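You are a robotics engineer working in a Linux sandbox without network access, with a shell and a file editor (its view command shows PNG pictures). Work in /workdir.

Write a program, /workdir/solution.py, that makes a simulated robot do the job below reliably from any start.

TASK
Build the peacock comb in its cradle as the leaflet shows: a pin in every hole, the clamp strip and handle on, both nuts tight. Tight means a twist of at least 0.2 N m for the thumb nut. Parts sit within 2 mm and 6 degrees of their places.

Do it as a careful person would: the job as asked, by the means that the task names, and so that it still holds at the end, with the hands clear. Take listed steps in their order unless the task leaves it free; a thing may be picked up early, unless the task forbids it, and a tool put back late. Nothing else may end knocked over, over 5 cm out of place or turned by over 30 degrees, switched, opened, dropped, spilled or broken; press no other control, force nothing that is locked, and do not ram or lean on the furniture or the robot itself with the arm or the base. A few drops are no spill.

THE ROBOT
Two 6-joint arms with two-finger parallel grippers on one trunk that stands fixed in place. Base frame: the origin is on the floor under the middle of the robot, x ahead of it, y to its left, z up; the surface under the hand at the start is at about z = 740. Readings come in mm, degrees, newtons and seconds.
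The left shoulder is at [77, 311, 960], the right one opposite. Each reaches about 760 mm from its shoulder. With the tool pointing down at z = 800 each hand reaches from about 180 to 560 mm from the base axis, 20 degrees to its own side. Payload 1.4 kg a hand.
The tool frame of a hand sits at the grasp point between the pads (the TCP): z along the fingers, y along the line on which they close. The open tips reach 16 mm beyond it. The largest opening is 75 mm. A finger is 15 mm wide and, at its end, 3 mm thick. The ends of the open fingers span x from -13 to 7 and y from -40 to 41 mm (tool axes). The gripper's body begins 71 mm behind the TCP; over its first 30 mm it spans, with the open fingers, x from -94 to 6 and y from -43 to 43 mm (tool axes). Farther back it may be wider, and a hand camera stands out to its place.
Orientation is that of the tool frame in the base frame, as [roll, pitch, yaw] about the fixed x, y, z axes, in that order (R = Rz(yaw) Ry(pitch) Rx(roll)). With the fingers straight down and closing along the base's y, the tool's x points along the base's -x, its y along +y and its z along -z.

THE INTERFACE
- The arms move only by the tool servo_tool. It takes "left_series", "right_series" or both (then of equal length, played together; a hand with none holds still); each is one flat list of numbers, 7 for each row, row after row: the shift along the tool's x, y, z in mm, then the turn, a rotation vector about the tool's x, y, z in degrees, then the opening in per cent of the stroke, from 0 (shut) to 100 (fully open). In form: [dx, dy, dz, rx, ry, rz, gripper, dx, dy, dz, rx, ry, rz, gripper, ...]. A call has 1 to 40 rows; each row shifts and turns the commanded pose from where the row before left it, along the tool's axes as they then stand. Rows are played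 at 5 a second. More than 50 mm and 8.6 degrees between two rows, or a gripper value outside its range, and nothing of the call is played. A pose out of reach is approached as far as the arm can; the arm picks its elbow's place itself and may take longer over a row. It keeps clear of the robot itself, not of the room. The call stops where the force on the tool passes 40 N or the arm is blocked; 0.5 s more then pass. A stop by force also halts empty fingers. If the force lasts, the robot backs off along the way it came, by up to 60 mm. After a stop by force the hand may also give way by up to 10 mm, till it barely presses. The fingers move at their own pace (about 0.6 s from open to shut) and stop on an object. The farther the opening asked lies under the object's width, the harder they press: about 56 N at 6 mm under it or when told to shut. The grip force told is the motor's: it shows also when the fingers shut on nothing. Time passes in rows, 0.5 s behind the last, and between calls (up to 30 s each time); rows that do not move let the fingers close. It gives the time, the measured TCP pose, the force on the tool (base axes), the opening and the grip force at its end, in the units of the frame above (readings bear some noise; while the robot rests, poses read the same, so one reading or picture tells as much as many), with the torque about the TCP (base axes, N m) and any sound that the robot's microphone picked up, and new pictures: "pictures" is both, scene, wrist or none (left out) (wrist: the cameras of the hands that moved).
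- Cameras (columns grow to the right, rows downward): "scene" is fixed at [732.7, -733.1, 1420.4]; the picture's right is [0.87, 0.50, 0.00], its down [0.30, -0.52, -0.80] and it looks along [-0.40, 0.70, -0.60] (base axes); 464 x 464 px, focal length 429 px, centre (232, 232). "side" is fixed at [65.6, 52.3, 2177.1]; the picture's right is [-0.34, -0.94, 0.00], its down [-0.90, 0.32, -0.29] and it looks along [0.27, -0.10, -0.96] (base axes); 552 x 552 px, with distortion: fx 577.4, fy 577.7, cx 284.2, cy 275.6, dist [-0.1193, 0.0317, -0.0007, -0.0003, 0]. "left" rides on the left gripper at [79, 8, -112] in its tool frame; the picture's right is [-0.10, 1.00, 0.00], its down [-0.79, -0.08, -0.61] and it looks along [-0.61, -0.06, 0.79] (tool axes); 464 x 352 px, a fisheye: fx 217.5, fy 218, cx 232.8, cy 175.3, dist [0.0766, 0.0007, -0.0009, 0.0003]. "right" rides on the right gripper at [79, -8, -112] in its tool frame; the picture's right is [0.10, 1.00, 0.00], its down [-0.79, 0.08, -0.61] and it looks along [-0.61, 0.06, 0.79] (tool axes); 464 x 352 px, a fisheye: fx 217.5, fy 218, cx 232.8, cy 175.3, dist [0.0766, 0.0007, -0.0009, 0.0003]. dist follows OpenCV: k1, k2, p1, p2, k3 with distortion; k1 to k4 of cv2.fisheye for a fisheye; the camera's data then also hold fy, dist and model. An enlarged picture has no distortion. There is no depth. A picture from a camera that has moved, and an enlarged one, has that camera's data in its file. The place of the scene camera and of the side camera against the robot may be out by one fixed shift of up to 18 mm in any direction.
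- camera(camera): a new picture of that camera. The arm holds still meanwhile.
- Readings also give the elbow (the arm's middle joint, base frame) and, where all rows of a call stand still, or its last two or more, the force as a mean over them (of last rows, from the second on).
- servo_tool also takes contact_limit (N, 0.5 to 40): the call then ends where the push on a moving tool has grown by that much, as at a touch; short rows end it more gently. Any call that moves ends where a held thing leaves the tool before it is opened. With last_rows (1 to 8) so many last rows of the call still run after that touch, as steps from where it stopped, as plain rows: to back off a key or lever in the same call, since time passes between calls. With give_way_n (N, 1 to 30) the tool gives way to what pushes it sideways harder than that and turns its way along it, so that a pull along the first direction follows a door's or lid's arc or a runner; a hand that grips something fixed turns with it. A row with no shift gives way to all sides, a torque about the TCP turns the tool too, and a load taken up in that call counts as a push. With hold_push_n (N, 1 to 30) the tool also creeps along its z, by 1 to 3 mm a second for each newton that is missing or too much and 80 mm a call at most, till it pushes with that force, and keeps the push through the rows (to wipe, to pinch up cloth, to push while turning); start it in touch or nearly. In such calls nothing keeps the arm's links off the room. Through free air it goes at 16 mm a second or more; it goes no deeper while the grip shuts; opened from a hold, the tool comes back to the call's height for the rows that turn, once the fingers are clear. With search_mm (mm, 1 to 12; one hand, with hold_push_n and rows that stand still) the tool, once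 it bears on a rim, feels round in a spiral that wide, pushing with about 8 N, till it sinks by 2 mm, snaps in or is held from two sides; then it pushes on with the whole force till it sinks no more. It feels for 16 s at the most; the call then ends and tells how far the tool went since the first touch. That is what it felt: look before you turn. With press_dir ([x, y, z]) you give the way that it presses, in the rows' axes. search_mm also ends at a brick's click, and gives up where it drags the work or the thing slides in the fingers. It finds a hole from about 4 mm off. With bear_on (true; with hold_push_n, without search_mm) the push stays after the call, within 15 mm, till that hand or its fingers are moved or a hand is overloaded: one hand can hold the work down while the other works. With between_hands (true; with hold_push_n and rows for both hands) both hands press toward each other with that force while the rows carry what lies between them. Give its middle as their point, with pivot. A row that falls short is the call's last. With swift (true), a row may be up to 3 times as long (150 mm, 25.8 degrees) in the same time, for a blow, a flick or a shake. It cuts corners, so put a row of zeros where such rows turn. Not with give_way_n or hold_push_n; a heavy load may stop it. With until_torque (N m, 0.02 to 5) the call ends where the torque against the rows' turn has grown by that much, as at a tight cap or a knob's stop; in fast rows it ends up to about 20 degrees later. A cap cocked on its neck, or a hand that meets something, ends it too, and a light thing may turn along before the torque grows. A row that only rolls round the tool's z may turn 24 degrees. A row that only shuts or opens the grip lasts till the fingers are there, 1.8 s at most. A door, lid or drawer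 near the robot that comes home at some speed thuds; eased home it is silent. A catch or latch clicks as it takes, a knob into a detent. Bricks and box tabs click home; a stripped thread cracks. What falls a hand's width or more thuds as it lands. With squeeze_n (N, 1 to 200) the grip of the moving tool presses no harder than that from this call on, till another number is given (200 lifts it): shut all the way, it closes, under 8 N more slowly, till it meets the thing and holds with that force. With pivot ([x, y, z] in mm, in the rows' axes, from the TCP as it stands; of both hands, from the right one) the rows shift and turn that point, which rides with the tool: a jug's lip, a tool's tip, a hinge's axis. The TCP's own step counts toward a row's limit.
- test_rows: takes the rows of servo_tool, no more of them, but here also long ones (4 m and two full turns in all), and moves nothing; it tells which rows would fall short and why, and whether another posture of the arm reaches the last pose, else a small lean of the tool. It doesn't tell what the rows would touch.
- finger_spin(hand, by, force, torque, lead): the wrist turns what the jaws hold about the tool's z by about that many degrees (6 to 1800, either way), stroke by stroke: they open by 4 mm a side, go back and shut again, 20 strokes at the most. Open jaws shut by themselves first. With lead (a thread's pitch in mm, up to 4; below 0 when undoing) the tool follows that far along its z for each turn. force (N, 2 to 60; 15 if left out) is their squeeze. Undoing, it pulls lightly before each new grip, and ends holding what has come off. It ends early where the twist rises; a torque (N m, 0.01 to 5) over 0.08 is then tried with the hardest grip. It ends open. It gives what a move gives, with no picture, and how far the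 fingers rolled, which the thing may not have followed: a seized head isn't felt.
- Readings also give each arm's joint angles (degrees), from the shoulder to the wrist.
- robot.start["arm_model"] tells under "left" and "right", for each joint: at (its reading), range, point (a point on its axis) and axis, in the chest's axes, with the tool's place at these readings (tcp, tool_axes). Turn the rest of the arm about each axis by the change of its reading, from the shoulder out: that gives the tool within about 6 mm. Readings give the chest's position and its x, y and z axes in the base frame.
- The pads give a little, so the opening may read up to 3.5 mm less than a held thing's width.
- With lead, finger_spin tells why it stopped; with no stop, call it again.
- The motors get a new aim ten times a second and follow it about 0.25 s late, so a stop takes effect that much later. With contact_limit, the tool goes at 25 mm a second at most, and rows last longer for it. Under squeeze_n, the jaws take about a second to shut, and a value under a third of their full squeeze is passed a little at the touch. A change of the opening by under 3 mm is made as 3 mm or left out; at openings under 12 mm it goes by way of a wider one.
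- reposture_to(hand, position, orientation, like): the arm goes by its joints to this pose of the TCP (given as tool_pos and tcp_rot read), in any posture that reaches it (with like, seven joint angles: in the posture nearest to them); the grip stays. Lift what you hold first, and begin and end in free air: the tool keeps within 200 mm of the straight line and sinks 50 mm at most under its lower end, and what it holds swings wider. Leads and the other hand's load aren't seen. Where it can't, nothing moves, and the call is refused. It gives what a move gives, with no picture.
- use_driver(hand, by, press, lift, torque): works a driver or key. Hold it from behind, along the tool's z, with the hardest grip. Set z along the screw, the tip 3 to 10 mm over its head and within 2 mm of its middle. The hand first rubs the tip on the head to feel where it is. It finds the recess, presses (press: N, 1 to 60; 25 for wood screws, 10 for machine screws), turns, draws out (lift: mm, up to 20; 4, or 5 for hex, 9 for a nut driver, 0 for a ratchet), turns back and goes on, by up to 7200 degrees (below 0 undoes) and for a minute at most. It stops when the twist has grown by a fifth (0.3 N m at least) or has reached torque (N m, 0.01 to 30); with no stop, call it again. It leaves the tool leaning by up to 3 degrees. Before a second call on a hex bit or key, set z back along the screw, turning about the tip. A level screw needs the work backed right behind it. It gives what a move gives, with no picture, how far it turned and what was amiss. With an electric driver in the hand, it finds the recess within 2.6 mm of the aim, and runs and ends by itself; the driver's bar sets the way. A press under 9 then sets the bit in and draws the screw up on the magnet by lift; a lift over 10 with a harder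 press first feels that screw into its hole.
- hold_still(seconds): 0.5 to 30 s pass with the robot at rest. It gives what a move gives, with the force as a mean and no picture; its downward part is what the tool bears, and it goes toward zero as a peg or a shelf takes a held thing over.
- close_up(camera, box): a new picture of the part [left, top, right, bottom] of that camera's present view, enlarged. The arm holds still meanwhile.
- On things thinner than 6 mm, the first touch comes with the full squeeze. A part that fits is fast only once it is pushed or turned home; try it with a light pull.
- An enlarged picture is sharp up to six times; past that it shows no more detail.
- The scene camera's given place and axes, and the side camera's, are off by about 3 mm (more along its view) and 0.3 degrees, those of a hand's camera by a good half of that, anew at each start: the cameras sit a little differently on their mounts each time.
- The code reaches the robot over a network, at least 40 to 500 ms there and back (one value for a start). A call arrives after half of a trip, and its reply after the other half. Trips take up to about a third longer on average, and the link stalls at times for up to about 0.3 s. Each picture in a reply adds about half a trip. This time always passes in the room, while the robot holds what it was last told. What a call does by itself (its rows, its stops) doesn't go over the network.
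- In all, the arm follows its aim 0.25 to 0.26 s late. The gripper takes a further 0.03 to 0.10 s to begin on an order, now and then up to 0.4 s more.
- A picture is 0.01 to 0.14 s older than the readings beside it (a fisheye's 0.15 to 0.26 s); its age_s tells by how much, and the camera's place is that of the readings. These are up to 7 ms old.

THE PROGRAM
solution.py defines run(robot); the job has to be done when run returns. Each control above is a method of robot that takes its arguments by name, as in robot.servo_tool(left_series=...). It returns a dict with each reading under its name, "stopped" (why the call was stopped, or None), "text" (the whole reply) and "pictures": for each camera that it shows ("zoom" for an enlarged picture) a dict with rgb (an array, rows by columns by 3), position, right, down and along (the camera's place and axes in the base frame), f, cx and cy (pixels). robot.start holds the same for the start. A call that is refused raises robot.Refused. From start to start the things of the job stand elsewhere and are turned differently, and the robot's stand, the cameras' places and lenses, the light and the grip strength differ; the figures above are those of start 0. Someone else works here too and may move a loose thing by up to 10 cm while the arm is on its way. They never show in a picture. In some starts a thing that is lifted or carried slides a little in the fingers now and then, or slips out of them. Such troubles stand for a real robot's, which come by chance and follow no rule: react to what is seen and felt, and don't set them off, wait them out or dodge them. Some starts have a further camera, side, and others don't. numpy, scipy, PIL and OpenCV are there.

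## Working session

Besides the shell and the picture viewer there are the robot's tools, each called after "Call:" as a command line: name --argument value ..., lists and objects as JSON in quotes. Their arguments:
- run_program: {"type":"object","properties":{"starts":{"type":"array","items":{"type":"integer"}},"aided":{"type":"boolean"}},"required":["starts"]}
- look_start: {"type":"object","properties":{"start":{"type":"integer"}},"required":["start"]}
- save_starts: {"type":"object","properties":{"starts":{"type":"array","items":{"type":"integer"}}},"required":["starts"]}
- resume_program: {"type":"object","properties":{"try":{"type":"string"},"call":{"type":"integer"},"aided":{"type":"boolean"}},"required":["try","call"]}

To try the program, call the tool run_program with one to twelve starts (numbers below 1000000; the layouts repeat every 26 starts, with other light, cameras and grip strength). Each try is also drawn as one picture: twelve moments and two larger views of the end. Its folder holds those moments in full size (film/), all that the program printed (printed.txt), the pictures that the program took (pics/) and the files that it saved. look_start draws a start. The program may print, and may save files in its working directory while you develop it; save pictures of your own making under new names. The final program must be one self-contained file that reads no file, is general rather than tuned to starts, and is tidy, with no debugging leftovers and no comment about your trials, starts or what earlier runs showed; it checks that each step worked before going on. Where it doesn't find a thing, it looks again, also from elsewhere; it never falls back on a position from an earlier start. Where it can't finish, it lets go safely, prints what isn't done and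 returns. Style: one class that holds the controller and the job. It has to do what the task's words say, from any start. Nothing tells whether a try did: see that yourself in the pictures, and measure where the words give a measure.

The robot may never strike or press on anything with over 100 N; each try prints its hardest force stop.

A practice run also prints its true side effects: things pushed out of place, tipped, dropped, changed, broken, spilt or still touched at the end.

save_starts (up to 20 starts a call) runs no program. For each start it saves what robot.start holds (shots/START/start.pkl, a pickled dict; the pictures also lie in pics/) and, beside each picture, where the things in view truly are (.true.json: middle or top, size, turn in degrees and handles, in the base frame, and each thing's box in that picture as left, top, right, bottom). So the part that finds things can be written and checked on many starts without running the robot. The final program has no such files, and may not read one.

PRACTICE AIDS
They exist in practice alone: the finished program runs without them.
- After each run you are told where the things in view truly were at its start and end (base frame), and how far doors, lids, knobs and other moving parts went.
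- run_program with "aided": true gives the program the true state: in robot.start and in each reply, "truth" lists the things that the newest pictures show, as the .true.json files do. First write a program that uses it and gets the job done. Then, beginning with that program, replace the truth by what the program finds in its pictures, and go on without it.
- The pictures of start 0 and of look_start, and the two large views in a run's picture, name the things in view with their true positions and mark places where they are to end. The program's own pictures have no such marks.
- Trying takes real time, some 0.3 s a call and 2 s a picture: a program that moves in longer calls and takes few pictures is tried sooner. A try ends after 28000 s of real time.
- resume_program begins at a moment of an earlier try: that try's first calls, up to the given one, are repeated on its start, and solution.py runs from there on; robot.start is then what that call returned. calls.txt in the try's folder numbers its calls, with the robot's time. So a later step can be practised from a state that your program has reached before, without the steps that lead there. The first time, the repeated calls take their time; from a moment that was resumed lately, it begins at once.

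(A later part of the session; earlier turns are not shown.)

```bash
cd /workdir; cat src/d_arm.py src/e_ctrl.py
```

```text
# ---------------------------------------------------------------- the arm's chain

JOINTS = [0, 1, 3, 4, 5, 6]
STROKE = 75.0


def read_pose(reply, name):
    return frame(reply[name + '_tool_pos'], Rotation.from_euler('xyz', reply[name + '_tcp_rot'], degrees=True).as_matrix())


def make_chain(model, chest):
    return SimpleNamespace(
        zero=np.array(model['at'])[JOINTS], limits=np.array(model['range'])[JOINTS],
        points=np.array(model['point'])[JOINTS] + chest, axes=unit(np.array(model['axis'])[JOINTS]),
        tool=frame(np.array(model['tcp']) + chest, Rotation.from_matrix(np.array(model['tool_axes']).T).as_matrix()))


def forward(chain, q):
    """Tool pose, its step for one degree of each joint, and the points on the joints' axes."""
    T, points, axes = np.eye(4), [], []
    for R, point, axis in zip(spin(chain.axes * (q - chain.zero)[:, None]), chain.points, chain.axes):
        points.append(at(T, point))
        axes.append(T[:3, :3] @ axis)
        T = T @ frame(point - R @ point, R)
    T = T @ chain.tool
    return T, np.r_[np.cross(axes, T[:3, 3] - np.array(points)).T * DEG, np.array(axes).T], np.array(points)


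def inverse(chain, goal, q, margin=0.0):
    """Joint angles for a tool pose, from a guess; and by how much they miss it."""
    weight = np.array([1, 1, 1, 4, 4, 4.0])
    low, high = chain.limits[:, 0] + margin, chain.limits[:, 1] - margin
    low[2] = max(low[2], 5 * margin)
    last = np.inf
    for _ in range(40):
        T, J, _ = forward(chain, q)
        miss = between(T, goal, T[:3, 3]) * weight
        if abs(np.linalg.norm(miss) - last) < 0.01 or np.linalg.norm(miss) < 0.01:
            break
        last = np.linalg.norm(miss)
        J = J * weight[:, None]
        step = np.linalg.solve(J.T @ J + 0.01 * np.eye(6), J.T @ miss)
        q = np.clip(q + step * min(1, 20 / np.abs(step).max()), low, high)
    return q, np.linalg.norm(miss)


def swing(start, end, arch=0.0):
    """Postures on the joints' own way, eased at both ends and arched upward by the shoulder."""
    count = int((np.abs(end - start).max() + 2 * arch) / 3.5) + 3
    return [start + (end - start) * (1 - np.cos(a)) / 2 - np.eye(6)[1] * arch * np.sin(a) for a in np.linspace(0, np.pi, count + 1)[1:]]


def skeleton(chain, q):
    """Points along the arm's links, the hand and its camera."""
    T, _, points = forward(chain, q)
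    joints = np.r_[points[1:4], at(T, [(-44, 0, -200), (-44, 0, -100), (0, 0, 0), (70, 0, -112)])]
    return np.linspace(joints[:-1], joints[1:], 6).reshape(-1, 3)


def torques(chain, q):
    """Roughly what gravity puts on each joint, in N m."""
    T, J, points = forward(chain, q)
    places = [points[0], points[1:3].mean(0), points[2:4].mean(0), points[4], points[5], at(T, (-44, 0, -90))]
    weights = np.outer([0, 1.2, 1.3, 0.45, 0.4, 0.7], -9.81e-3 * Z)
    return np.array([np.cross(places[j:] - points[j], weights[j:]).sum(0) @ J[3:, j] for j in range(6)])


# What the readings miss is learnt as seven blocks of six numbers: the joints' zero errors, their sag,
# their play and their scale errors, then a step of the base, one of the tool and a passing rest.
ERROR_START = np.r_[np.zeros(12), -0.16, -0.05, -0.03, 0, -0.05, -0.03, np.zeros(24)]
PASSING = np.array([0.5, 0.5, 0.5, 0.12, 0.12, 0.12])
ERROR_SPREAD = np.r_[[2.5] * 6, 0.1, 0.15, 0.15, 0.6, 0.6, 0.6, [0.04] * 6, [0.4] * 6,
                     9, 9, 3, 0.3, 0.3, 0.8, 2, 2, 2, 0.3, 0.3, 0.3, PASSING]
MID_POSTURE = np.array([0, 40, 85, 40, 90, 0])
PLAY = 0.3

# The lag of a joint behind its command: a bias, its growth with load, the friction band, and a
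# passing part for either direction.
DRAG_START = np.array([[0, 0, band, 0, 0] for band in (0.26, 0.88, 0.46, 0.44, 0.34, 0.39)], float)
DRAG_SPREAD = np.array([0.2, 0.03, 0.15, 0.12, 0.12])
SCATTER = np.array([0.1, 0.15, 0.25, 0.27, 0.15, 0.13])
LEAST_STEP = np.array([0.06, 0.2, 0.2, 0.35, 0.25, 0.25])


def true_pose(hand, q, slack):
    """The tool's pose in the kit frame at these readings, and its slopes by joints and by errors."""
    zero, sag, play, scale, base, mount, rest = hand.error.reshape(7, 6)
    load, swing = torques(hand.chain, q), (q - MID_POSTURE) / 50
    T, J, _ = forward(hand.chain, q + zero + sag * load + play * slack + scale * swing)
    B = nudge(base, BAR_TOP * Z) @ hand.to_kit
    T = B @ T @ nudge(mount, np.zeros(3))
    J = np.kron(np.eye(2), B[:3, :3]) @ J
    lever = np.eye(6)
    lever[:3, 3:] = np.cross(np.eye(3), T[:3, 3] - BAR_TOP * Z).T * DEG
    slopes = np.c_[J, J * load, J * slack, J * swing, lever, np.kron(np.eye(2), T[:3, :3]), np.eye(6)]
    return nudge(rest, T[:3, 3]) @ T, J, slopes


def drag_terms(chain, q, sense):
    return np.c_[np.ones(6), torques(chain, q), sense, sense > 0, sense < 0]


def demands(T, points, across, up, turn, slide=-Z):
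    """Weights on a step of the tool: the points may miss by so many mm, if they can still slide there."""
    rows = [np.c_[np.zeros((3, 3)), np.eye(3) / turn]]
    for point in np.atleast_2d(points):
        moves = np.c_[np.eye(3), np.cross(np.eye(3), point - T[:3, 3]).T * DEG]
        rows += [(moves[:2] - np.outer(slide[:2] / slide[2], moves[2])) / across, moves[2:] / up]
    return np.concatenate(rows)


# ---------------------------------------------------------------- the controller and the job

class Unfinished(Exception):
    """A step that could not be done."""


class CombBuilder:

    def __init__(self, robot):
        self.robot = robot
        self.reply = robot.start
        self.things = []
        chest = np.array(robot.start['chest position'], float)
        self.hands = []
        for name, side in SIDES.items():
            chain = make_chain(robot.start['arm_model'][name], chest)
            read = read_pose(robot.start, name)
            eye = inv(read) @ make_view(robot.start['pictures'][name]).pose
            self.hands.append(SimpleNamespace(
                name=name, side=side, chain=chain, q=chain.zero, slack=np.zeros(6), aim=read, astray=False,
                gap=STROKE, opening=100.0, to_kit=np.eye(4), load=None, grip=None, view=None, eye=eye, eye_as_read=eye,
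                error=ERROR_START.copy(), error_cov=np.diag(ERROR_SPREAD ** 2),
                drag=DRAG_START.copy(), drag_cov=np.tile(np.diag(DRAG_SPREAD ** 2), (6, 1, 1))))
        self.take_readings(robot.start)

    # ------------------------------------------------------------ readings

    def take_readings(self, reply):
        self.reply = reply
        for hand in self.hands:
            hand.gap = reply[hand.name + '_finger_gap']
            self.note_pose(hand, read_pose(reply, hand.name), np.array(reply[hand.name + '_joint angles'], float)[JOINTS])

    def note_pose(self, hand, read, q):
        """Refines the joint angles by the tool's pose as read."""
        T, J, _ = forward(hand.chain, q)
        weight = 1 / np.array([0.08, 0.08, 0.08, 0.04, 0.04, 0.04])
        miss = between(T, read, T[:3, 3]) * weight
        self.follow(hand, q + np.linalg.lstsq(np.r_[J * weight[:, None], np.eye(6) / 0.05], np.r_[miss, np.zeros(6)], rcond=None)[0])
        self.carry(hand)

    def carry(self, hand):
        if hand.load:
            hand.load.pose = self.pose(hand) @ hand.grip

    def follow(self, hand, q):
        """Notes a change of the joints: it takes up their play, and what was learnt in passing fades."""
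        hand.slack = np.clip(hand.slack + (q - hand.q) / (PLAY / 2), -1, 1)
        travel = np.abs(q - hand.q)
        keep = np.r_[np.ones(36), np.full(6, np.exp(-np.linalg.norm(travel) / 30))]
        hand.error = hand.error * keep
        hand.error_cov = hand.error_cov * np.outer(keep, keep) + np.diag((1 - keep ** 2) * ERROR_SPREAD ** 2)
        keep = np.r_[1, 1, 1, np.full(2, np.exp(-np.linalg.norm(travel) / 15))]
        hand.drag = hand.drag * keep
        hand.drag_cov = hand.drag_cov * np.outer(keep, keep) + np.diag((1 - keep ** 2) * DRAG_SPREAD ** 2)
        hand.q = q

    def pose(self, hand):
        return true_pose(hand, hand.q, hand.slack)[0]

    # ------------------------------------------------------------ moving

    def posture(self, hand, goal, q=None, margin=2.0):
        """Readings at which the tool truly stands at the goal, and by how much they miss it."""
        q = hand.q if q is None else q
        for _ in range(3):
            T = true_pose(hand, q, hand.slack)[0]
            q, miss = inverse(hand.chain, forward(hand.chain, q)[0] @ inv(T) @ goal, q, margin)
            if miss > 40:
                break
        return q, miss

    def solve(self, hand, goal, margin=2.0):
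        """The posture for a pose anywhere, or None if it is out of reach."""
        q, miss = self.posture(hand, goal, np.r_[-self.heading(hand, goal[:3, 3]), MID_POSTURE[1:]], margin)
        return q if miss < 0.5 else None

    def line(self, hand, goal, step=15.0, start=None):
        """Postures along the straight way to the goal, as far as the arm reaches."""
        q = hand.q if start is None else start
        T = true_pose(hand, q, hand.slack)[0]
        way = between(T, goal, T[:3, 3])
        count = int(max(np.linalg.norm(way[:3]) / step, np.linalg.norm(way[3:]) / 5)) + 1
        path = []
        for share in np.arange(1, count + 1) / count:
            q, miss = self.posture(hand, nudge(way * share, T[:3, 3]) @ T, q)
            if miss > 1.5:
                break
            path.append(q)
        return path

    def play(self, hand, path=(), gap=None, picture=False, free=True, **limits):
        """Takes the joints along a path, leading each by its friction and play; tells whether all of it ran."""
        if hand.astray and len(path):
            self.reset_aim(hand)
        if gap is not None:
            hand.opening = float(np.clip(100 * gap / STROKE, 0, 100))
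        path = np.array([hand.q, *path])
        steps = np.diff(path, axis=0)
        senses = np.sign(steps) * (np.abs(steps).sum(0) > 0.7 * LEAST_STEP)
        stages = [(path[0], 0.8 * senses[0])] if len(steps) else []
        aims = []
        for q, sense in stages + list(zip(path[1:], senses)):
            lead = (drag_terms(hand.chain, q, sense) * hand.drag).sum(1)
            lead += hand.error[12:18] * (hand.slack - np.sign(sense)) * (sense != 0)
            command = np.clip(q + lead, *hand.chain.limits.T)
            aims.append(forward(hand.chain, command)[0])
        start = hand.q
        for q in path[1:-1]:
            self.follow(hand, q)
        ran = self.send(hand, aims, picture, limits)
        if ran and free and len(steps):
            self.learn_drag(hand, command, senses[-1] * (np.abs(path[-1] - start) > 0.7 * LEAST_STEP))
        return ran

    def send(self, hand, aims, picture, limits):
        """Plays a series of commanded poses; tells whether all of it ran."""
        rows = []
        for aim in aims:
            step = inv(hand.aim) @ aim
            for left in range(int(max(np.linalg.norm(step[:3, 3]) / 45, np.linalg.norm(turn_of(step[:3, :3])) / 8)) + 1, 0, -1):
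                # The robot takes rows in tenths of a mm and hundredths of a degree.
                step = inv(hand.aim) @ aim
                shift, turn = np.round(step[:3, 3] / left, 1), np.round(turn_of(step[:3, :3]) / left, 2)
                rows.append([*shift, *turn, hand.opening])
                hand.aim = hand.aim @ frame(shift, spin(turn))
        rows += [[0, 0, 0, 0, 0, 0, hand.opening]] * (4 if picture else 2)
        hand.view = None
        while rows:
            series, rows = rows[:40], rows[40:]
            reply = self.robot.servo_tool(**{hand.name + '_series': [float(v) for row in series for v in row]},
                                          pictures='wrist' if picture and not rows else 'none', **limits)
            short = bool(reply['stopped']) or 'out of reach' in reply['text']
            if short:
                break
        self.take_readings(reply)
        hand.astray = hand.astray or short
        if hand.name in reply.get('pictures', {}):
            hand.view = self.place_view(hand, reply['pictures'][hand.name])
        return not short

    def reset_aim(self, hand):
        """Sets the commanded pose anew, which a stop leaves unknown."""
        hand.aim = read_pose(self.reply, hand.name)
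        angles = Rotation.from_matrix(hand.aim[:3, :3]).as_euler('xyz', degrees=True)
        with suppress(self.robot.Refused):
            self.take_readings(self.robot.reposture_to(hand=hand.name, position=hand.aim[:3, 3].tolist(), orientation=angles.tolist(),
                                                       like=list(self.reply[hand.name + '_joint angles'])))
            hand.astray = bool(self.reply['stopped'])
        hand.drag_cov[:, 0, 0] += DRAG_SPREAD[0] ** 2

    def learn_drag(self, hand, command, sense):
        """Learns from a free move how the joints lag."""
        terms = drag_terms(hand.chain, hand.q, sense)
        for j in np.flatnonzero(sense):
            gain = hand.drag_cov[j] @ terms[j]
            variance = terms[j] @ gain + SCATTER[j] ** 2
            surprise = np.clip(command[j] - hand.q[j] - terms[j] @ hand.drag[j], -0.6, 0.6)
            hand.drag[j] += gain * surprise / variance
            hand.drag_cov[j] -= np.outer(gain, gain) / variance

    def trim(self, hand, goal, weigh, tries=8):
        """Brings the tool to the goal with the fewest joints, till the weighed miss is under 1."""
        choices = (np.arange(1, 64)[:, None] >> np.arange(6)) & 1
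        for _ in range(tries):
            T, J, _ = true_pose(hand, hand.q, hand.slack)
            miss, slopes = weigh @ between(T, goal, T[:3, 3]), weigh @ J
            if np.linalg.norm(miss) < 1:
                return True
            best = (np.inf, None)
            for chosen in choices:
                A = slopes * chosen
                step = np.linalg.solve(A.T @ A + 0.02 * np.eye(6), A.T @ miss)
                step = np.sign(step) * np.maximum(np.abs(step), LEAST_STEP) * chosen
                cost = np.sum((miss - slopes @ step) ** 2) + np.sum((A * SCATTER) ** 2)
                best = min(best, (cost, tuple(step)))
            if best[0] > 0.8 * miss @ miss:
                break
            step = np.array(best[1])
            count = int(np.abs(step).max() / 1.0) + 1
            self.play(hand, [hand.q + step * (k + 1) / count for k in range(count)])
        T = self.pose(hand)
        return np.linalg.norm(weigh @ between(T, goal, T[:3, 3])) < 1

    # ------------------------------------------------------------ looking

    def other(self, hand):
        return self.hands[hand is self.hands[0]]

    def scenery(self, *left_out):
        """Shapes and poses of all parts whose place is known, and of the table."""
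        return [(DESK, np.eye(4))] + [(t.kind.body, t.pose) for t in self.things if t.pose is not None and not any(t is o for o in left_out)]

    def outer_shape(self, hand):
        return hand_shape(round(hand.gap)), self.pose(hand)

    def place_view(self, hand, picture, enlarged=False):
        """Places a hand's picture by the kit's edges in it; this also corrects the hand's pose."""
        view = make_view(picture)
        self.note_pose(hand, view.pose @ inv(hand.eye_as_read), hand.q)
        T, _, slopes = true_pose(hand, hand.q, hand.slack)
        view.pose, view.hidden = T @ hand.eye, [self.outer_shape(h) for h in (hand, self.other(hand))]
        view.faith = 12 if enlarged else 150
        cov = slopes @ hand.error_cov @ slopes.T + spread(0.25, 0.06)
        pivot, others = T[:3, 3], self.scenery()
        seen = fit([view], KIT, np.eye(4), cov, pivot, others, *((5, (20, 6)) if enlarged else ()))
        if not enlarged and (seen.found < 0.35 or np.trace(cov[:3, :3]) > 30):
            for guess in search([view], KIT, np.eye(4), cov + spread(3, 1), pivot, others, keep=2):
                other = fit([view], KIT, np.eye(4), cov, pivot, others, guess=guess)
                seen = other if other.support > seen.support else seen
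        view.sure = seen.found > 0.3 and seen.count > 50
        if view.sure:
            gain = hand.error_cov @ slopes.T @ np.linalg.inv(cov)
            hand.error = hand.error + gain @ between(T, inv(seen.pose) @ T, pivot)
            hand.error_cov = hand.error_cov - gain @ (cov - seen.cov) @ gain.T
            view.pose = inv(seen.pose) @ view.pose
            view.hidden[0] = (view.hidden[0][0], inv(seen.pose) @ T)
            self.carry(hand)
        log('   look#%d' % self.robot.n, hand.name[0], 'zoom' if enlarged else 'wide', between(T, inv(seen.pose) @ T, pivot), 'found %.2f n %d' % (seen.found, seen.count), '' if view.sure else 'UNSURE')
        return view

    def look(self, hand):
        if hand.view is None:
            hand.view = self.place_view(hand, self.robot.camera(camera=hand.name)['pictures'][hand.name])
        return hand.view

    def zoom(self, hand, points, margin=8):
        """An enlarged picture round these points, or None if they are out of sight."""
        view = self.look(hand)
        pixels = project(view, np.asarray(points, float))
        pixels = pixels[inside(view, pixels)]
        if not len(pixels):
            return None
        half = np.clip(np.ptp(pixels, axis=0).max() / 2 + margin, 39, 170)
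        middle = np.clip((pixels.min(0) + pixels.max(0)) / 2, half, view.size - half)
        box = [int(round(v)) for v in (*(middle - half), *(middle + half))]
        return self.place_view(hand, self.robot.close_up(camera=hand.name, box=box)['pictures']['zoom'], True)

    def find_kit(self):
        T, middle = frame((480, 0, 0)), 780 * Z
        view = make_view(self.robot.start['pictures']['scene'])
        T = search([view], KIT, T, spread((60, 90, 4), (0.2, 0.2, 10)), at(T, middle), [(DESK, T)], count=12000, blurs=(8, 5, 3))[0]
        seen = fit([view], KIT, T, spread(8, (0.3, 0.3, 1)), at(T, middle), [(DESK, T)])
        place = frame(at(seen.pose, middle) * (1, 1, 0), spin(turn_of(seen.pose[:3, :3]) * Z))
        for hand in self.hands:
            hand.to_kit = inv(place)

    def heading(self, hand, point):
        """The direction from the shoulder to a point."""
        x, y, _ = np.asarray(point) - at(hand.to_kit, hand.chain.points[0])
        return np.arctan2(y, x) / DEG
```

```bash
cd /workdir; cat src/f_job.py; echo ------; cat exp/e4.py; echo -----; cat exp/e8.py; echo ------; cat exp/e10.py; echo -----; cat dev_hooks.py
```

```text
    # ------------------------------------------------------------ planning

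    def room(self, hand, T, gap, *left_out):
        """How far the hand and its load stay from everything else at this pose."""
        scene = [(KIT, np.eye(4))] + self.scenery(hand.load, *left_out)
        least = clearance(hand_shape(round(gap)), T, scene)
        return clearance(hand.load.kind.body, T @ hand.grip, scene, least) if hand.load else least

    def apart(self, hand, q, other_q):
        """The distance between the two arms."""
        return cdist(skeleton(hand.chain, q), skeleton(self.other(hand).chain, other_q)).min()

    def strain(self, hand, T):
        """A cost that grows toward the ends of the arm's reach."""
        q = self.solve(hand, T, 4)
        if q is None:
            return np.inf
        spare = np.minimum(q - hand.chain.limits[:, 0], hand.chain.limits[:, 1] - q)
        return (max(0, 75 - q[2]) / 15) ** 2 + np.sum((np.maximum(0, 20 - spare) / 10) ** 2) + ((q[4] - 90) / 50) ** 2 + (q[5] / 90) ** 2

    def easiest(self, hand, thing, poses, hold, most):
        """Of the poses of a thing, the one where the hand can hold it best, with its cost."""
        best = (most, None)
        costs = [self.strain(hand, frame(Z * 25) @ P @ hold) for P in poses]
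        for k in np.argsort(costs):
            if costs[k] >= best[0]:
                break
            room = self.room(hand, poses[k] @ hold, thing.kind.opening, thing)
            cost = costs[k] + (max(0, 4 - room) / 3) ** 2
            if room > 0.5 and cost < best[0]:
                best = (cost, poses[k])
        return best

    def plan(self, thing, goals):
        """The hand and the hold that take a thing to one of the goals most easily."""
        best = SimpleNamespace(cost=30.0, hand=None)
        for cost, hold in thing.kind.grips:
            for hand in self.hands:
                if cost < best.cost:
                    first, start = self.easiest(hand, thing, [thing.pose @ turn for turn in thing.kind.turns], hold, best.cost - cost)
                    if start is not None:
                        last, goal = self.easiest(hand, thing, [P @ turn for P in goals for turn in thing.kind.turns], hold, best.cost - cost - first)
                        if goal is not None:
                            best = SimpleNamespace(cost=cost + first + last, hand=hand, hold=hold, start=start, goal=goal)
        return best if best.hand else None

    def travel(self, hand, goal, gap=None, picture=False):
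        """Takes the tool to a pose by the lowest way that keeps clear of everything."""
        last = self.solve(hand, goal)
        if last is None:
            raise Unfinished('a place is out of reach')
        ends = [(hand.q, self.pose(hand)), (last, goal)]
        best = (-np.inf, None)
        for k in range(12):
            level = min(T[2, 3] for _, T in ends) + 20 * k
            up, down = ([q] + (self.line(hand, frame(Z * (level - T[2, 3])) @ T, start=q) if level > T[2, 3] + 1 else []) for q, T in ends)
            over = swing(up[-1], down[-1], 3.0 * max(0, k - 5))
            room = min(self.room(hand, true_pose(hand, q, hand.slack)[0], max(hand.gap, gap or 0)) for q in over)
            if room > best[0]:
                best = (room, up[1:] + over + down[-2::-1])
            if room > 12:
                break
        other = self.other(hand)
        if min(self.apart(hand, q, other.q) for q in best[1]) < min(130, self.apart(hand, hand.q, other.q) - 5):
            self.park(other)
        self.play(hand, best[1], gap, picture)

    # ------------------------------------------------------------ getting ready

    def park(self, hand):
        self.travel(hand, hand.to_kit @ frame((290, 440 * hand.side, 1000), lean(10 * hand.side, 15)))

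    def aimed(self, hand, point, pitch):
        return frame(point, lean(self.heading(hand, point), pitch))

    def calibrate(self, hand):
        """Finds the hand against the kit, and its camera against its fingers."""
        for point, pitch in (((-130, 120 * hand.side, 940), 15), ((-150, 30 * hand.side, 880), 5)):
            self.travel(hand, self.aimed(hand, point, pitch), STROKE, True)
        views = [self.zoom(hand, at(self.pose(hand), [(7, y, 16), (-15, y, 0), (7, y, -10)])) for y in (hand.gap / 2, -hand.gap / 2)]
        T = self.pose(hand)
        for view in views:
            view.pose, view.hidden, view.faith = T @ hand.eye, [], 75
        fingers = shape(finger_solids(hand.gap, (FINGER_END, FINGER_ROOT)))
        seen = fit(views, fingers, T, spread(2, 0.17), views[0].pose[:3, 3], [(KIT, np.eye(4))] + self.scenery(), 5, (36, 12, 4))
        log('fingers', between(np.eye(4), inv(T) @ seen.pose, np.zeros(3)), seen.found)
        hand.eye = inv(seen.pose) @ T @ hand.eye
        hand.error[30:36] += between(np.eye(4), inv(T) @ seen.pose, np.zeros(3))
        hand.view = None

    def stand_by(self, hand, point):
        """Puts a free hand where its camera sees the point from its own side, clear of the other arm."""
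        for distance, heading in product((350, 400, 450), (45, 60, 75)):
            R = lean(-heading * hand.side, 38)
            T = frame(point - R @ (hand.eye[:3, 3] + distance * unit(np.array([-0.4, 0, 1]))), R)
            if self.apart(hand, self.posture(hand, T)[0], self.other(hand).q) > 145:
                if np.linalg.norm(self.pose(hand)[:3, 3] - T[:3, 3]) > 70:
                    self.travel(hand, T, STROKE, True)
                return

    # ------------------------------------------------------------ taking and placing

    def measure(self, hands, thing, cov, pivot=None):
        """Fits a thing to enlarged pictures of the place where it should be."""
        views = [view for view in (self.zoom(hand, at(thing.pose, thing.kind.body.marks)) for hand in hands) if view]
        if thing.kind.round:
            flat = np.eye(6)
            flat[3:, 3:] -= np.outer(thing.pose[:3, 2], thing.pose[:3, 2])
            cov = flat @ cov @ flat
        for view in views:
            view.faith = 25
        seen = fit(views, thing.kind.body, thing.pose, cov, pivot, [(KIT, np.eye(4))] + self.scenery(thing), 4, (30, 10, 4))
        seen.views = views
        log('   measure', thing.kind.name, seen.pose[:3, 3], turn_of(seen.pose[:3, :3]), 'moved', between(thing.pose, seen.pose, thing.pose[:3, 3]), 'found %.2f n %d' % (seen.found, seen.count), np.sqrt(np.diag(seen.cov)))
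        snap(thing.kind.name, views, [(thing.kind.body, seen.pose), (KIT, np.eye(4))], self.scenery(thing))
        return seen

    def watch_load(self, hand):
        """Measures, with both hands' cameras, how the load sits between the fingers."""
        self.look(hand)
        T = self.pose(hand)
        seen = self.measure([hand, self.other(hand)], hand.load, spread((1.5, 0.7, 1.5), (1.5, 3, 1.5), T[:3, :3]), at(T, (0, 0, 11)))
        hand.grip = inv(self.pose(hand)) @ seen.pose
        self.carry(hand)
        log('   grip', hand.grip[:3, 3], hand.grip[:3, 2])
        return seen

    def hover(self, hand, entry, height):
        """The pose from which the shoulder alone sinks the tool by this height to the entry pose."""
        q = self.posture(hand, entry)[0]
        J = true_pose(hand, q, hand.slack)[1]
        q = q + np.eye(6)[1] * height / J[2, 1]
        return true_pose(hand, q, hand.slack)[0], J[:, 1]

    def sink(self, hand, depth, picture=False):
        J = true_pose(hand, hand.q, hand.slack)[1]
        count = int(depth / 3) + 1
        self.play(hand, [hand.q - np.eye(6)[1] * depth / J[2, 1] * (k + 1) / count for k in range(count)], picture=picture, free=False)

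    def take(self, thing, way):
        hand, kind = way.hand, thing.kind
        thing.pose = way.start
        self.travel(hand, frame(Z * 40) @ thing.pose @ way.hold, kind.opening, True)
        thing.pose = self.measure([hand], thing, spread((1.5, 1.5, 0.3), (0.3, 0.3, 2))).pose
        self.play(hand, self.line(hand, frame(Z * 16) @ thing.pose @ way.hold), picture=True)
        thing.pose = self.measure([hand], thing, spread((0.7, 0.7, 0.3), (0.3, 0.3, 0.5))).pose
        G = thing.pose @ way.hold
        self.play(hand, self.line(hand, frame(Z * 1) @ G, 5))
        self.trim(hand, G, demands(G, at(G, (0, 0, 12)), 1.2, 1.2, 2))
        self.play(hand, gap=0, picture=True)
        self.look(hand)
        T = self.pose(hand)
        hand.load, hand.grip = thing, inv(T) @ thing.pose
        log('   grip', hand.grip[:3, 3], hand.grip[:3, 2])
        self.play(hand, self.line(hand, frame(Z * (66 if kind is PINS else 25)) @ T, 8), free=False)

    def enter(self, hand, goal):
        """Starts the load into its hole or onto its studs."""
        kind = hand.load.kind
        entry = frame(Z * (kind.entry - goal[2, 3])) @ goal
        self.travel(hand, frame(Z * 15) @ entry @ inv(hand.grip), picture=True)
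        self.stand_by(self.other(hand), np.r_[goal[:2, 3], 835])
        self.watch_load(hand)
        for _ in range(4):
            G, slide = self.hover(hand, entry @ inv(hand.grip), 6)
            leads = at(G @ hand.grip, kind.leads)
            weigh = demands(G, leads, 0.8, 2.5, 2.5, slide[:3] + np.cross(slide[3:] * DEG, leads.mean(0) - G[:3, 3]))
            miss = np.linalg.norm(weigh @ between(self.pose(hand), G, G[:3, 3]))
            log('   miss', miss)
            if miss < 1.4:
                break
            self.trim(hand, G, weigh)
            self.look(hand)
        self.watch_load(hand)
        self.sink(hand, hand.load.pose[2, 3] - kind.entry + 8, picture=True)
        self.watch_load(hand)

    def lower(self, hand, goal):
        self.play(hand, self.line(hand, goal @ inv(hand.grip), 4), picture=True, free=False)
        self.watch_load(hand)

    def let_go(self, hand):
        thing, hand.load = hand.load, None
        self.play(hand, gap=thing.kind.opening)
        self.play(hand, self.line(hand, frame(Z * 40) @ self.pose(hand)), picture=True)
        thing.pose = self.measure([hand, self.other(hand)], thing, spread((1, 1, 2), 1)).pose

    def fit_part(self, thing, goal):
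        way = self.plan(thing, [goal])
        log('PLAN', thing.kind.name, way.hand.name, way.cost, way.hold[:3, 3], way.hold[:3, 2], (way.start @ way.hold)[:3, 2], (way.goal @ way.hold)[:3, 2])
        self.take(thing, way)
        self.enter(way.hand, way.goal)
        self.lower(way.hand, way.goal)
        self.let_go(way.hand)
------


def run(robot):
    b=CombBuilder(robot);b.find_kit()
    for hand in b.hands: b.park(hand)
    pins=[SimpleNamespace(kind=PINS,pose=frame((RACK_X,y*s,RACK_TOP))) for s in (1,-1) for y in RACK_Y]
    strip=SimpleNamespace(kind=STRIPS,pose=frame((-105,200,761)))
    handle=SimpleNamespace(kind=HANDLES,pose=frame((-105,-200,753)))
    nuts=[SimpleNamespace(kind=NUTS,pose=frame((x-511,y+20,753))) for x,y in ((428,-66),(456,-192))]
    b.things=pins+[strip,handle]+nuts
    for hand in b.hands:
        b.calibrate(hand);b.stand_by(hand,np.array([0,0,830.]))
    for k,hole in zip((0,1,4,5,6,7,2,3),NEAR_ROW+FAR_ROW[::-1]):
        b.fit_part(pins[k],frame((*hole,BAR_TOP)))
    b.fit_part(strip,frame(Z*(BAR_TOP+PIN_HEAD)))
    b.fit_part(handle,frame(Z*(BAR_TOP+PIN_HEAD+STRIP_THICK)))
    pickle.dump((b.hands,b.things),open('state.pkl','wb'))
-----

    def sweep(self, hand, nut):
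        """The widest run of tool poses round a nut, in the order of tightening."""
        middle, best = self.heading(hand, nut.pose[:3, 3]), (-np.inf, [])
        for pitch in (16, 22, 28, 34):
            poses = [frame(nut.pose[:3, 3]) @ grip(Z * 10, (1, 0, 11.5), middle + a, pitch) for a in range(100, -101, -5)]
            costs = np.array([self.strain(hand, T) + 100 * (self.room(hand, T, 40, nut) < 3) for T in poses])
            for count in (27, 23, 19, 15):
                for k in range(len(poses) - count + 1):
                    score = count / 4 - costs[k:k + count].max() - ((pitch - 20) / 12) ** 2
                    if score > best[0]:
                        best = (score, poses[k:k + count], pitch, 100 - 5 * k)
        log('SWEEP', hand.name, best[0], len(best[1]), best[2:])
        return [inv(frame(nut.pose[:3, 3])) @ T for T in best[1]]

    def through(self, hand, poses):
        path = [hand.q]
        for T in poses:
            path.append(self.posture(hand, T, path[-1])[0])
        return path[1:]

    def stroke(self, hand, nut, holds, torque, picture=False):
        poses = [frame(nut.pose[:3, 3]) @ hold for hold in holds]
        here = self.pose(hand)
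        k = int(np.argmin([np.linalg.norm(turn_of(T[:3, :3].T @ here[:3, :3])) for T in poses]))
        self.play(hand, self.through(hand, poses[k::-1]), picture=picture)
        self.trim(hand, poses[0], demands(poses[0], at(poses[0], (0, 0, 12)), 1.3, 1.5, 3))
        self.play(hand, gap=0)
        start = self.pose(hand)
        axis = at(start, (1, 0, 11.5))
        ran = self.play(hand, self.through(hand, [nudge(np.r_[0, 0, -0.05 * k, 0, 0, -5 * k], axis) @ start for k in range(1, len(poses))]), free=False, until_torque=torque)
        by = -between(start, self.pose(hand), axis)[5]
        log('STROKE', by, ran)
        self.play(hand, gap=38, picture=picture)
        nut.pose = frame(-Z * by / 360) @ nut.pose
        if picture:
            nut.pose = self.measure([hand, self.other(hand)], nut, spread((.7, .7, .5), 1)).pose
        return by, ran


def run(robot):
    _TRUTH.extend(['thumb nut','clamp strip'])
    b=restore(robot,'runs/018_start0/state_56.pkl');b.take_readings(robot.hold_still(seconds=0.5))
    r=b.hands[1];b.play(r,b.line(r,frame(Z*50)@b.pose(r)))
    nut=b.things[-2];goal=frame((0,108,840))
    way=b.plan(nut,[goal]);h=way.hand
    log('PLAN',h.name,way.cost,way.hold[:3,2],(way.goal@way.hold)[:3,2])
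    b.take(nut,way);b.enter(h,way.goal);dump(b)
    b.sink(h,4,True);b.watch_load(h);b.let_go(h);dump(b)
    h=b.hands[0]
    holds=b.sweep(h,nut)
    b.travel(h,frame(Z*30)@frame(nut.pose[:3,3])@holds[0],38,True)
    for k in range(30):
        by,ran=b.stroke(h,nut,holds,0.3,k%5==0)
        if k%5==0 or nut.pose[2,3]<833: dump(b)
        if not ran: break
    nut.pose = b.measure([h, b.other(h)], nut, spread((.7, .7, .5), 1)).pose
    dump(b)
------


def run(robot):
    b=CombBuilder(robot);b.find_kit()
    for hand in b.hands: b.park(hand)
    def keep(v): return v and SimpleNamespace(**{**vars(v),'rgb':v.rgb.astype(np.uint8),'smooth':None,'hidden':[(abs(s.solids[0].points[:,1]).min()*2,P) for s,P in v.hidden],'maps':{}})
    for hand in b.hands:
        b.calibrate(hand)
        b.travel(hand,frame((-190,190*hand.side,1000),lean(-8*hand.side,16)),STROKE,True)
    for hand in b.hands: hand.view=None
    views=[keep(b.look(h)) for h in b.hands]
    tr={(t['name'],tuple(t['centre'])):t for t in robot.start['truth'] if t['name'] in('thumb nut','comb handle','clamp strip')}
    y0=[t for t in robot.start['truth'] if t['name']=='clamp strip'][0]['centre'][1]-200
    zooms=[]
    for t in tr.values():
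        if t['name']=='clamp strip': continue
        c=np.array(t['centre'])-(511,y0,0);d=spin(Z*t['yaw'])@X*t['size'][0]/2
        zooms.append((t,c,[keep(b.zoom(h,[c+d,c-d,c+Z*20,c-Z*20])) for h in b.hands]))
    pickle.dump((views,zooms),open('survey.pkl','wb'));dump(b)
-----


# ================= dev hooks
import pickle,time,traceback
np.set_printoptions(precision=2,suppress=True,linewidth=220)
_LOG=open('dev.txt','w');_DATA=[]
def log(*a): print(*a,file=_LOG,flush=True)
def _draw(view,things,others=(),s=2,sp=3.0):
    im=cv2.resize(view.rgb.astype(np.uint8),None,fx=s,fy=s,interpolation=cv2.INTER_CUBIC)
    for i,(b,T) in enumerate(things):
        l=outline(view,b,T,[*others,*[t for j,t in enumerate(things) if j!=i],*getattr(view,'hidden',())],sp)
        for u,sg in zip(project(view,l.points),l.sign):
            cv2.circle(im,tuple(int(round(x)) for x in ((u+.5)*s-.5)*4),3,(0,255,0) if sg else (0,255,255),-1,cv2.LINE_AA,2)
    return im
_N=[0]
def snap(tag,views,things,others=(),s=1.25):
    if not views: return
    ims=[_draw(v,things,others,s=s,sp=5.0) for v in views];h=max(i.shape[0] for i in ims)
    im=np.concatenate([np.pad(i,((0,h-i.shape[0]),(0,0),(0,0))) for i in ims],1)
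    _N[0]+=1;cv2.imwrite('v%03d_%s.jpg'%(_N[0],tag),im[:,:,::-1]);log('   snap',_N[0],tag)
_TRUTH=[]
class _Counter:
    def __init__(s,r): s._r=r;s.n=0
    def __getattr__(s,k):
        v=getattr(s._r,k)
        if k in('start','Refused') or not callable(v): return v
        def f(*a,**kw):
            s.n+=1;r=v(*a,**kw)
            extra=[l for l in r.get('text','').split('\n') if l and not l.startswith(('time_s','left_','right_','chest','left joints','right joints','stops so far'))]
            if r.get('stopped') or (extra and k not in('camera','close_up')): log('  !! call',s.n,k,r.get('stopped'),extra)
            for t in (r.get('truth') or {}).get('things',[]) if isinstance(r.get('truth'),dict) else r.get('truth') or []:
                if t['name'] in _TRUTH and k!='close_up': log('      TRUE',t['name'],t['centre'],t['yaw'],t['tilt'],t['foot_top_z'],{k:v for k,v in t.items() if k not in('name','centre','yaw','tilt','foot_top_z','size','box')})
            return r
        return f
_play=CombBuilder.play
def _p(self,hand,path=(),*a,**k):
    q0=hand.q;T0=self.pose(hand);want=true_pose(hand,path[-1],hand.slack)[0] if len(path) else T0
    r=_play(self,hand,path,*a,**k);T=self.pose(hand);n=hand.name
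    log('#%d'%self.robot.n,n[0],'t%.0f'%self.reply['time_s'],'rows',len(path),'at',T[:3,3].round(1),'err',between(want,T,want[:3,3]).round(1),'dq',(path[-1]-q0).round(1) if len(path) else '','F',self.reply[n+'_ft_force'],self.reply[n+'_moment'],'gap',hand.gap,self.reply[n+'_grasp_force'])
    _DATA.append(dict(kind='play',h=n,q0=q0,path=np.array(path),q=hand.q,cmd=inverse(hand.chain,hand.aim,hand.q)[0],free=k.get('free',True),tau=torques(hand.chain,hand.q),drag=hand.drag.copy(),n=self.robot.n))
    return r
CombBuilder.play=_p
_pv=CombBuilder.place_view
def _v(self,hand,picture,*a,**k):
    v=_pv(self,hand,picture,*a,**k);v.n=self.robot.n;v.hand=hand.name;return v
CombBuilder.place_view=_v
_fit=fit
_BODIES=dict(KIT=KIT,PIN=PIN,STRIP=STRIP,HANDLE=HANDLE,NUT=NUT,DESK=DESK)
def _name(b): return next((k for k,v in _BODIES.items() if v is b),None)
def fit(views,body,T,cov,pivot=None,others=(),*a,**k):
    r=_fit(views,body,T,cov,pivot,others,*a,**k)
    if _name(body) not in (None,'KIT'):
        _DATA.append(dict(kind='fit',body=_name(body),T=T,cov=cov,pivot=pivot,others=[(_name(b),P) for b,P in others],pose=r.pose,found=r.found,snap=_N[0]+1,
            views=[dict(n=getattr(v,'n',None),hand=getattr(v,'hand',None),pose=v.pose,hidden=[(abs(b.solids[0].points[:,1]).min()*2,P) for b,P in v.hidden]) for v in views]))
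    return r
def dump(b):
    hs=[SimpleNamespace(**{**vars(h),'view':None,'load':None if h.load is None else [t is h.load for t in b.things].index(True)}) for h in b.hands]
    pickle.dump((hs,[{**vars(t),'kind':t.kind.name} for t in b.things]),open('state_%d.pkl'%b.robot.n,'wb'));log('STATE',b.robot.n)
def restore(robot,path,start=0):
    b=CombBuilder(SimpleNamespace(start=pickle.load(open('/workdir/shots/%d/start.pkl'%start,'rb'))));b.robot=robot
    if path:
        b.hands,ts=pickle.load(open('/workdir/'+path,'rb'));K={k.name:k for k in (PINS,STRIPS,HANDLES,NUTS)}
        b.things=[SimpleNamespace(**{**t,'kind':K[t['kind']]}) for t in ts]
        for h in b.hands: h.load=None if h.load is None else b.things[h.load]
    return b
_run=run
def run(robot):
    try: _run(_Counter(robot))
    except Exception: log(traceback.format_exc());print(traceback.format_exc()[-800:])
    pickle.dump(_DATA,open('log.pkl','wb'))
```

```bash
cd /workdir; cat dv.py; cat tmp/det.py; cat show.sh; cat sub.py; cat mont.py; ls runs; cat exp/e9.py exp/e7.py
```

```text
"""dev helpers"""
import json,pickle,glob,time,sys
exec(''.join(open(f).read() for f in sorted(glob.glob('/workdir/src/[a-d]_*.py'))))
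np.set_printoptions(precision=2,suppress=True,linewidth=220)
def loadpic(path):
    c=json.load(open(path[:-4]+'.json'));c['rgb']=cv2.imread(path)[:,:,::-1].copy();return c
def draw(view,things,others=(),s=2,sp=3.0):
    im=cv2.resize(view.rgb.astype(np.uint8),None,fx=s,fy=s,interpolation=cv2.INTER_CUBIC)
    for i,(b,T) in enumerate(things):
        l=outline(view,b,T,[*others,*[t for j,t in enumerate(things) if j!=i],*getattr(view,'hidden',())],sp)
        for u,sg in zip(project(view,l.points),l.sign):
            cv2.circle(im,tuple(int(round(x)) for x in ((u+.5)*s-.5)*4),3,(0,255,0) if sg else (0,255,255),-1,cv2.LINE_AA,2)
    return im
def save(ims,path,cols=2):
    h=max(i.shape[0] for i in ims);w=max(i.shape[1] for i in ims);rows=(len(ims)+cols-1)//cols
    M=np.zeros((h*rows,w*min(cols,len(ims)),3),np.uint8)
    for k,i in enumerate(ims): M[k//cols*h:k//cols*h+i.shape[0],k%cols*w:k%cols*w+i.shape[1]]=i
    cv2.imwrite(path,M[:,:,::-1])
def tcp(r,h): return frame(r[h+'_tool_pos'],Rotation.from_euler('xyz',r[h+'_tcp_rot'],degrees=True).as_matrix())
def revive(v):
    if v is None: return None
    v.rgb=v.rgb.astype(np.float32);v.smooth=cv2.GaussianBlur(v.rgb,(0,0),0.6);v.hidden=[(hand_shape(round(g)),P) for g,P in v.hidden];return v
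def survey(s,run='024'):
    views,zooms=pickle.load(open('/workdir/runs/%s_start%d/survey.pkl'%(run,s),'rb'))
    return [revive(v) for v in views],[(t,c,[revive(v) for v in vs if v]) for t,c,vs in zooms]
exec(open('/workdir/dv.py').read())
ims=[]
for s in map(int,sys.argv[1:]):
    views,zooms=survey(s)
    scene=[(KIT,np.eye(4)),(DESK,np.eye(4))]+[(PIN,frame((RACK_X,y*sd,RACK_TOP))) for sd in (1,-1) for y in RACK_Y]+[(STRIP,frame((-105,200,761)))]
    for K,name in ((HANDLES,'comb handle'),(NUTS,'thumb nut')):
        S=sorted([p for v in views for p in spots(v,scene,K,6 if K.round else 1)],key=lambda p:-p.score)
        if 0: print(s,K.name,' '.join('%.2f(%d,%d)'%(p.score,*p.point[:2]) for p in S[:9]))
        for t,c,vs in zooms:
            if t['name']!=name: continue
            near=[p for p in S if np.linalg.norm(p.point[:2]-c[:2])<(15 if K.round else 70)]
            if not near: print('   MISSED',c);continue
            for v in vs: v.faith=25
            t0=time.time();r=fit_any(vs,K,rest_poses(K,near[0]),(4,4,3) if K.round else 6,scene)
            mid=at(r.pose,Z*(7.5 if K.round else 22))
            print(s,K.name,'rank',[p is near[0] for p in S].index(True),'err',mid-c,'tilt %.0f/%d'%(np.arccos(r.pose[2,2].clip(-1,1))/DEG,t['tilt']),'found %.2f sup %.0f n %d'%(r.found,r.support,r.count),'%.1fs'%(time.time()-t0))
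            if K.round: print('        ',' | '.join('%.2f %.2f t%.0f a%.0f'%(x.merit,x.found,np.arccos(x.pose[2,2].clip(-1,1))/DEG,np.arctan2(x.pose[1,2],x.pose[0,2])/DEG) for x in ALL[:6]))
            if t['tilt']>5 or r.found<0.25: ims+=[cv2.resize(draw(v,[(K.body,r.pose)],scene,1,5),(300,300),interpolation=cv2.INTER_AREA) for v in vs]
            if not K.round: scene=scene+[(K.body,r.pose)]
if ims: save(ims,'tmp/a.png',6)
#!/bin/bash
# show.sh RUN [from] [to] : compact log
d=$(ls -d /workdir/runs/$1_*); awk -v a=${2:-0} -v b=${3:-99999} '{ if (match($0,/#[0-9]+/)) n=substr($0,RSTART+1,RLENGTH-1)+0; if (n>=a && n<=b) print }' $d/dev.txt | grep -v "look#.*found 0.[4-9]" | sed 's/  */ /g; s/\[ /[/g; s/ \]/]/g; s/ rows / r/' | cut -c1-200
def sub(f,a,b,n=1):
    s=open('/workdir/'+f).read();assert s.count(a)>=1,(f,a);open('/workdir/'+f,'w').write(s.replace(a,b) if n==0 else s.replace(a,b,n))
def cut(f,a,b,new):
    s=open('/workdir/'+f).read();i=s.index(a);j=s.index(b,i) if b else len(s);open('/workdir/'+f,'w').write(s[:i]+new+s[j:])
import sys
from PIL import Image
def mont(files,out,cols=2,scale=1.0):
    ims=[Image.open(f).convert('RGB') for f in files]
    if scale!=1: ims=[i.resize((int(i.width*scale),int(i.height*scale)),Image.LANCZOS) for i in ims]
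    w=max(i.width for i in ims);h=max(i.height for i in ims)
    rows=(len(ims)+cols-1)//cols
    M=Image.new('RGB',(w*cols,h*rows))
    for k,i in enumerate(ims): M.paste(i,((k%cols)*w,(k//cols)*h))
    M.save(out)
if __name__=='__main__':
    mont(sys.argv[4:],sys.argv[1],int(sys.argv[2]),float(sys.argv[3]))
002_start0
004_start0
005_start0
005_start5
005_start9
006_start5
007_start0
008_start0
008_start2
008_start5
008_start9
009_start5
010_start5
011_start0
012_start0
013_start0
014_start0
015_start0
016_start0
017_start0
018_start0
019_start0
020_start0
021_start0
022_start0
023_start1
023_start4
023_start5
023_start8
024_start1
024_start12
024_start15
024_start3
024_start4
024_start5
024_start8
024_start9


def run(robot):
    b=CombBuilder(robot);b.find_kit();h=b.hands[0]
    def rows(r,n,calls):
        T=read_pose(b.reply,'left');A=T.copy()
        for _ in range(calls):
            b.take_readings(robot.servo_tool(left_series=(list(r)+[100])*n))
            for _ in range(n): A=A@frame(r[:3],spin(r[3:]))
        N=read_pose(b.reply,'left')
        D=inv(T)@N;E=inv(T)@A
        log(r,n*calls,'got',D[:3,3],turn_of(D[:3,:3]),'want',E[:3,3],turn_of(E[:3,:3]))
    b.travel(h,h.to_kit@frame((330,400,900),lean(10,15)))
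    rows([0,-1,0,0,0,0],10,1)
    for s in (0.04,0.06,0.09,0.14,0.16,0.24,0.26,0.44):
        rows([0,-s,0,0,0,0],40,2)
    rows([0,1,0,0,0,0],20,1)
    for s in (0.04,0.06,0.14,0.26):
        rows([0.,s,0,0,0,0.2],40,1);rows([0.,s,0,0,0,-0.2],40,1)
    rows([0,1,0,0,0,0.5],10,1)
    for s in (0.014,0.026,0.14,0.16):
        rows([0,0,0,0,0,s],40,3)
    for k in range(3):
        rows([0.,0.3,0,0,0,-4],20,1);rows([0.,0.3,0,0,0,4],20,1)


def run(robot):
    _TRUTH.append('thumb nut')
    b=restore(robot,'runs/016_start0/state_72.pkl');b.take_readings(robot.hold_still(seconds=0.5))
    nut=b.things[-1];goal=frame((0,-108,840))
    way=b.plan(nut,[goal]);h=way.hand
    log('PLAN',h.name,way.cost,way.hold[:3,2],(way.goal@way.hold)[:3,2])
    b.take(nut,way);b.enter(h,way.goal);dump(b)
    b.sink(h,4,True);b.watch_load(h);dump(b)
    axis=np.array([0,-108,0.])
    def arc(T,by,drop=0):
        n=int(abs(by)/6)+1;q=h.q;path=[]
        for s in np.arange(1,n+1)/n:
            q,m=b.posture(h,nudge(np.r_[0,0,-drop*s,0,0,by*s],axis)@T,q);path.append(q)
            if m>1: log('MISS',m)
        return path
    T=frame((0,-108,h.load.pose[2,3]-1),way.goal[:3,:3])@inv(h.grip)
    b.play(h,arc(T,-50),picture=True,free=False);b.watch_load(h)
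    T=nudge(np.r_[0,0,0,0,0,-50],axis)@T
    for k in range(5):
        grip=h.grip;h.load=None
        b.play(h,gap=42,picture=True)
        nut.pose=b.measure([h,b.other(h)],nut,spread((.7,.7,1),2)).pose
        b.play(h,arc(T,110),picture=True);T=nudge(np.r_[0,0,0,0,0,110],axis)@T
        b.play(h,gap=0,picture=True)
        b.play(h,arc(T,-110,0.5),picture=True,free=False);T=nudge(np.r_[0,0,-.5,0,0,-110],axis)@T
    b.play(h,gap=42,picture=True)
    nut.pose=b.measure([h,b.other(h)],nut,spread((.7,.7,1),2)).pose
    dump(b)
```

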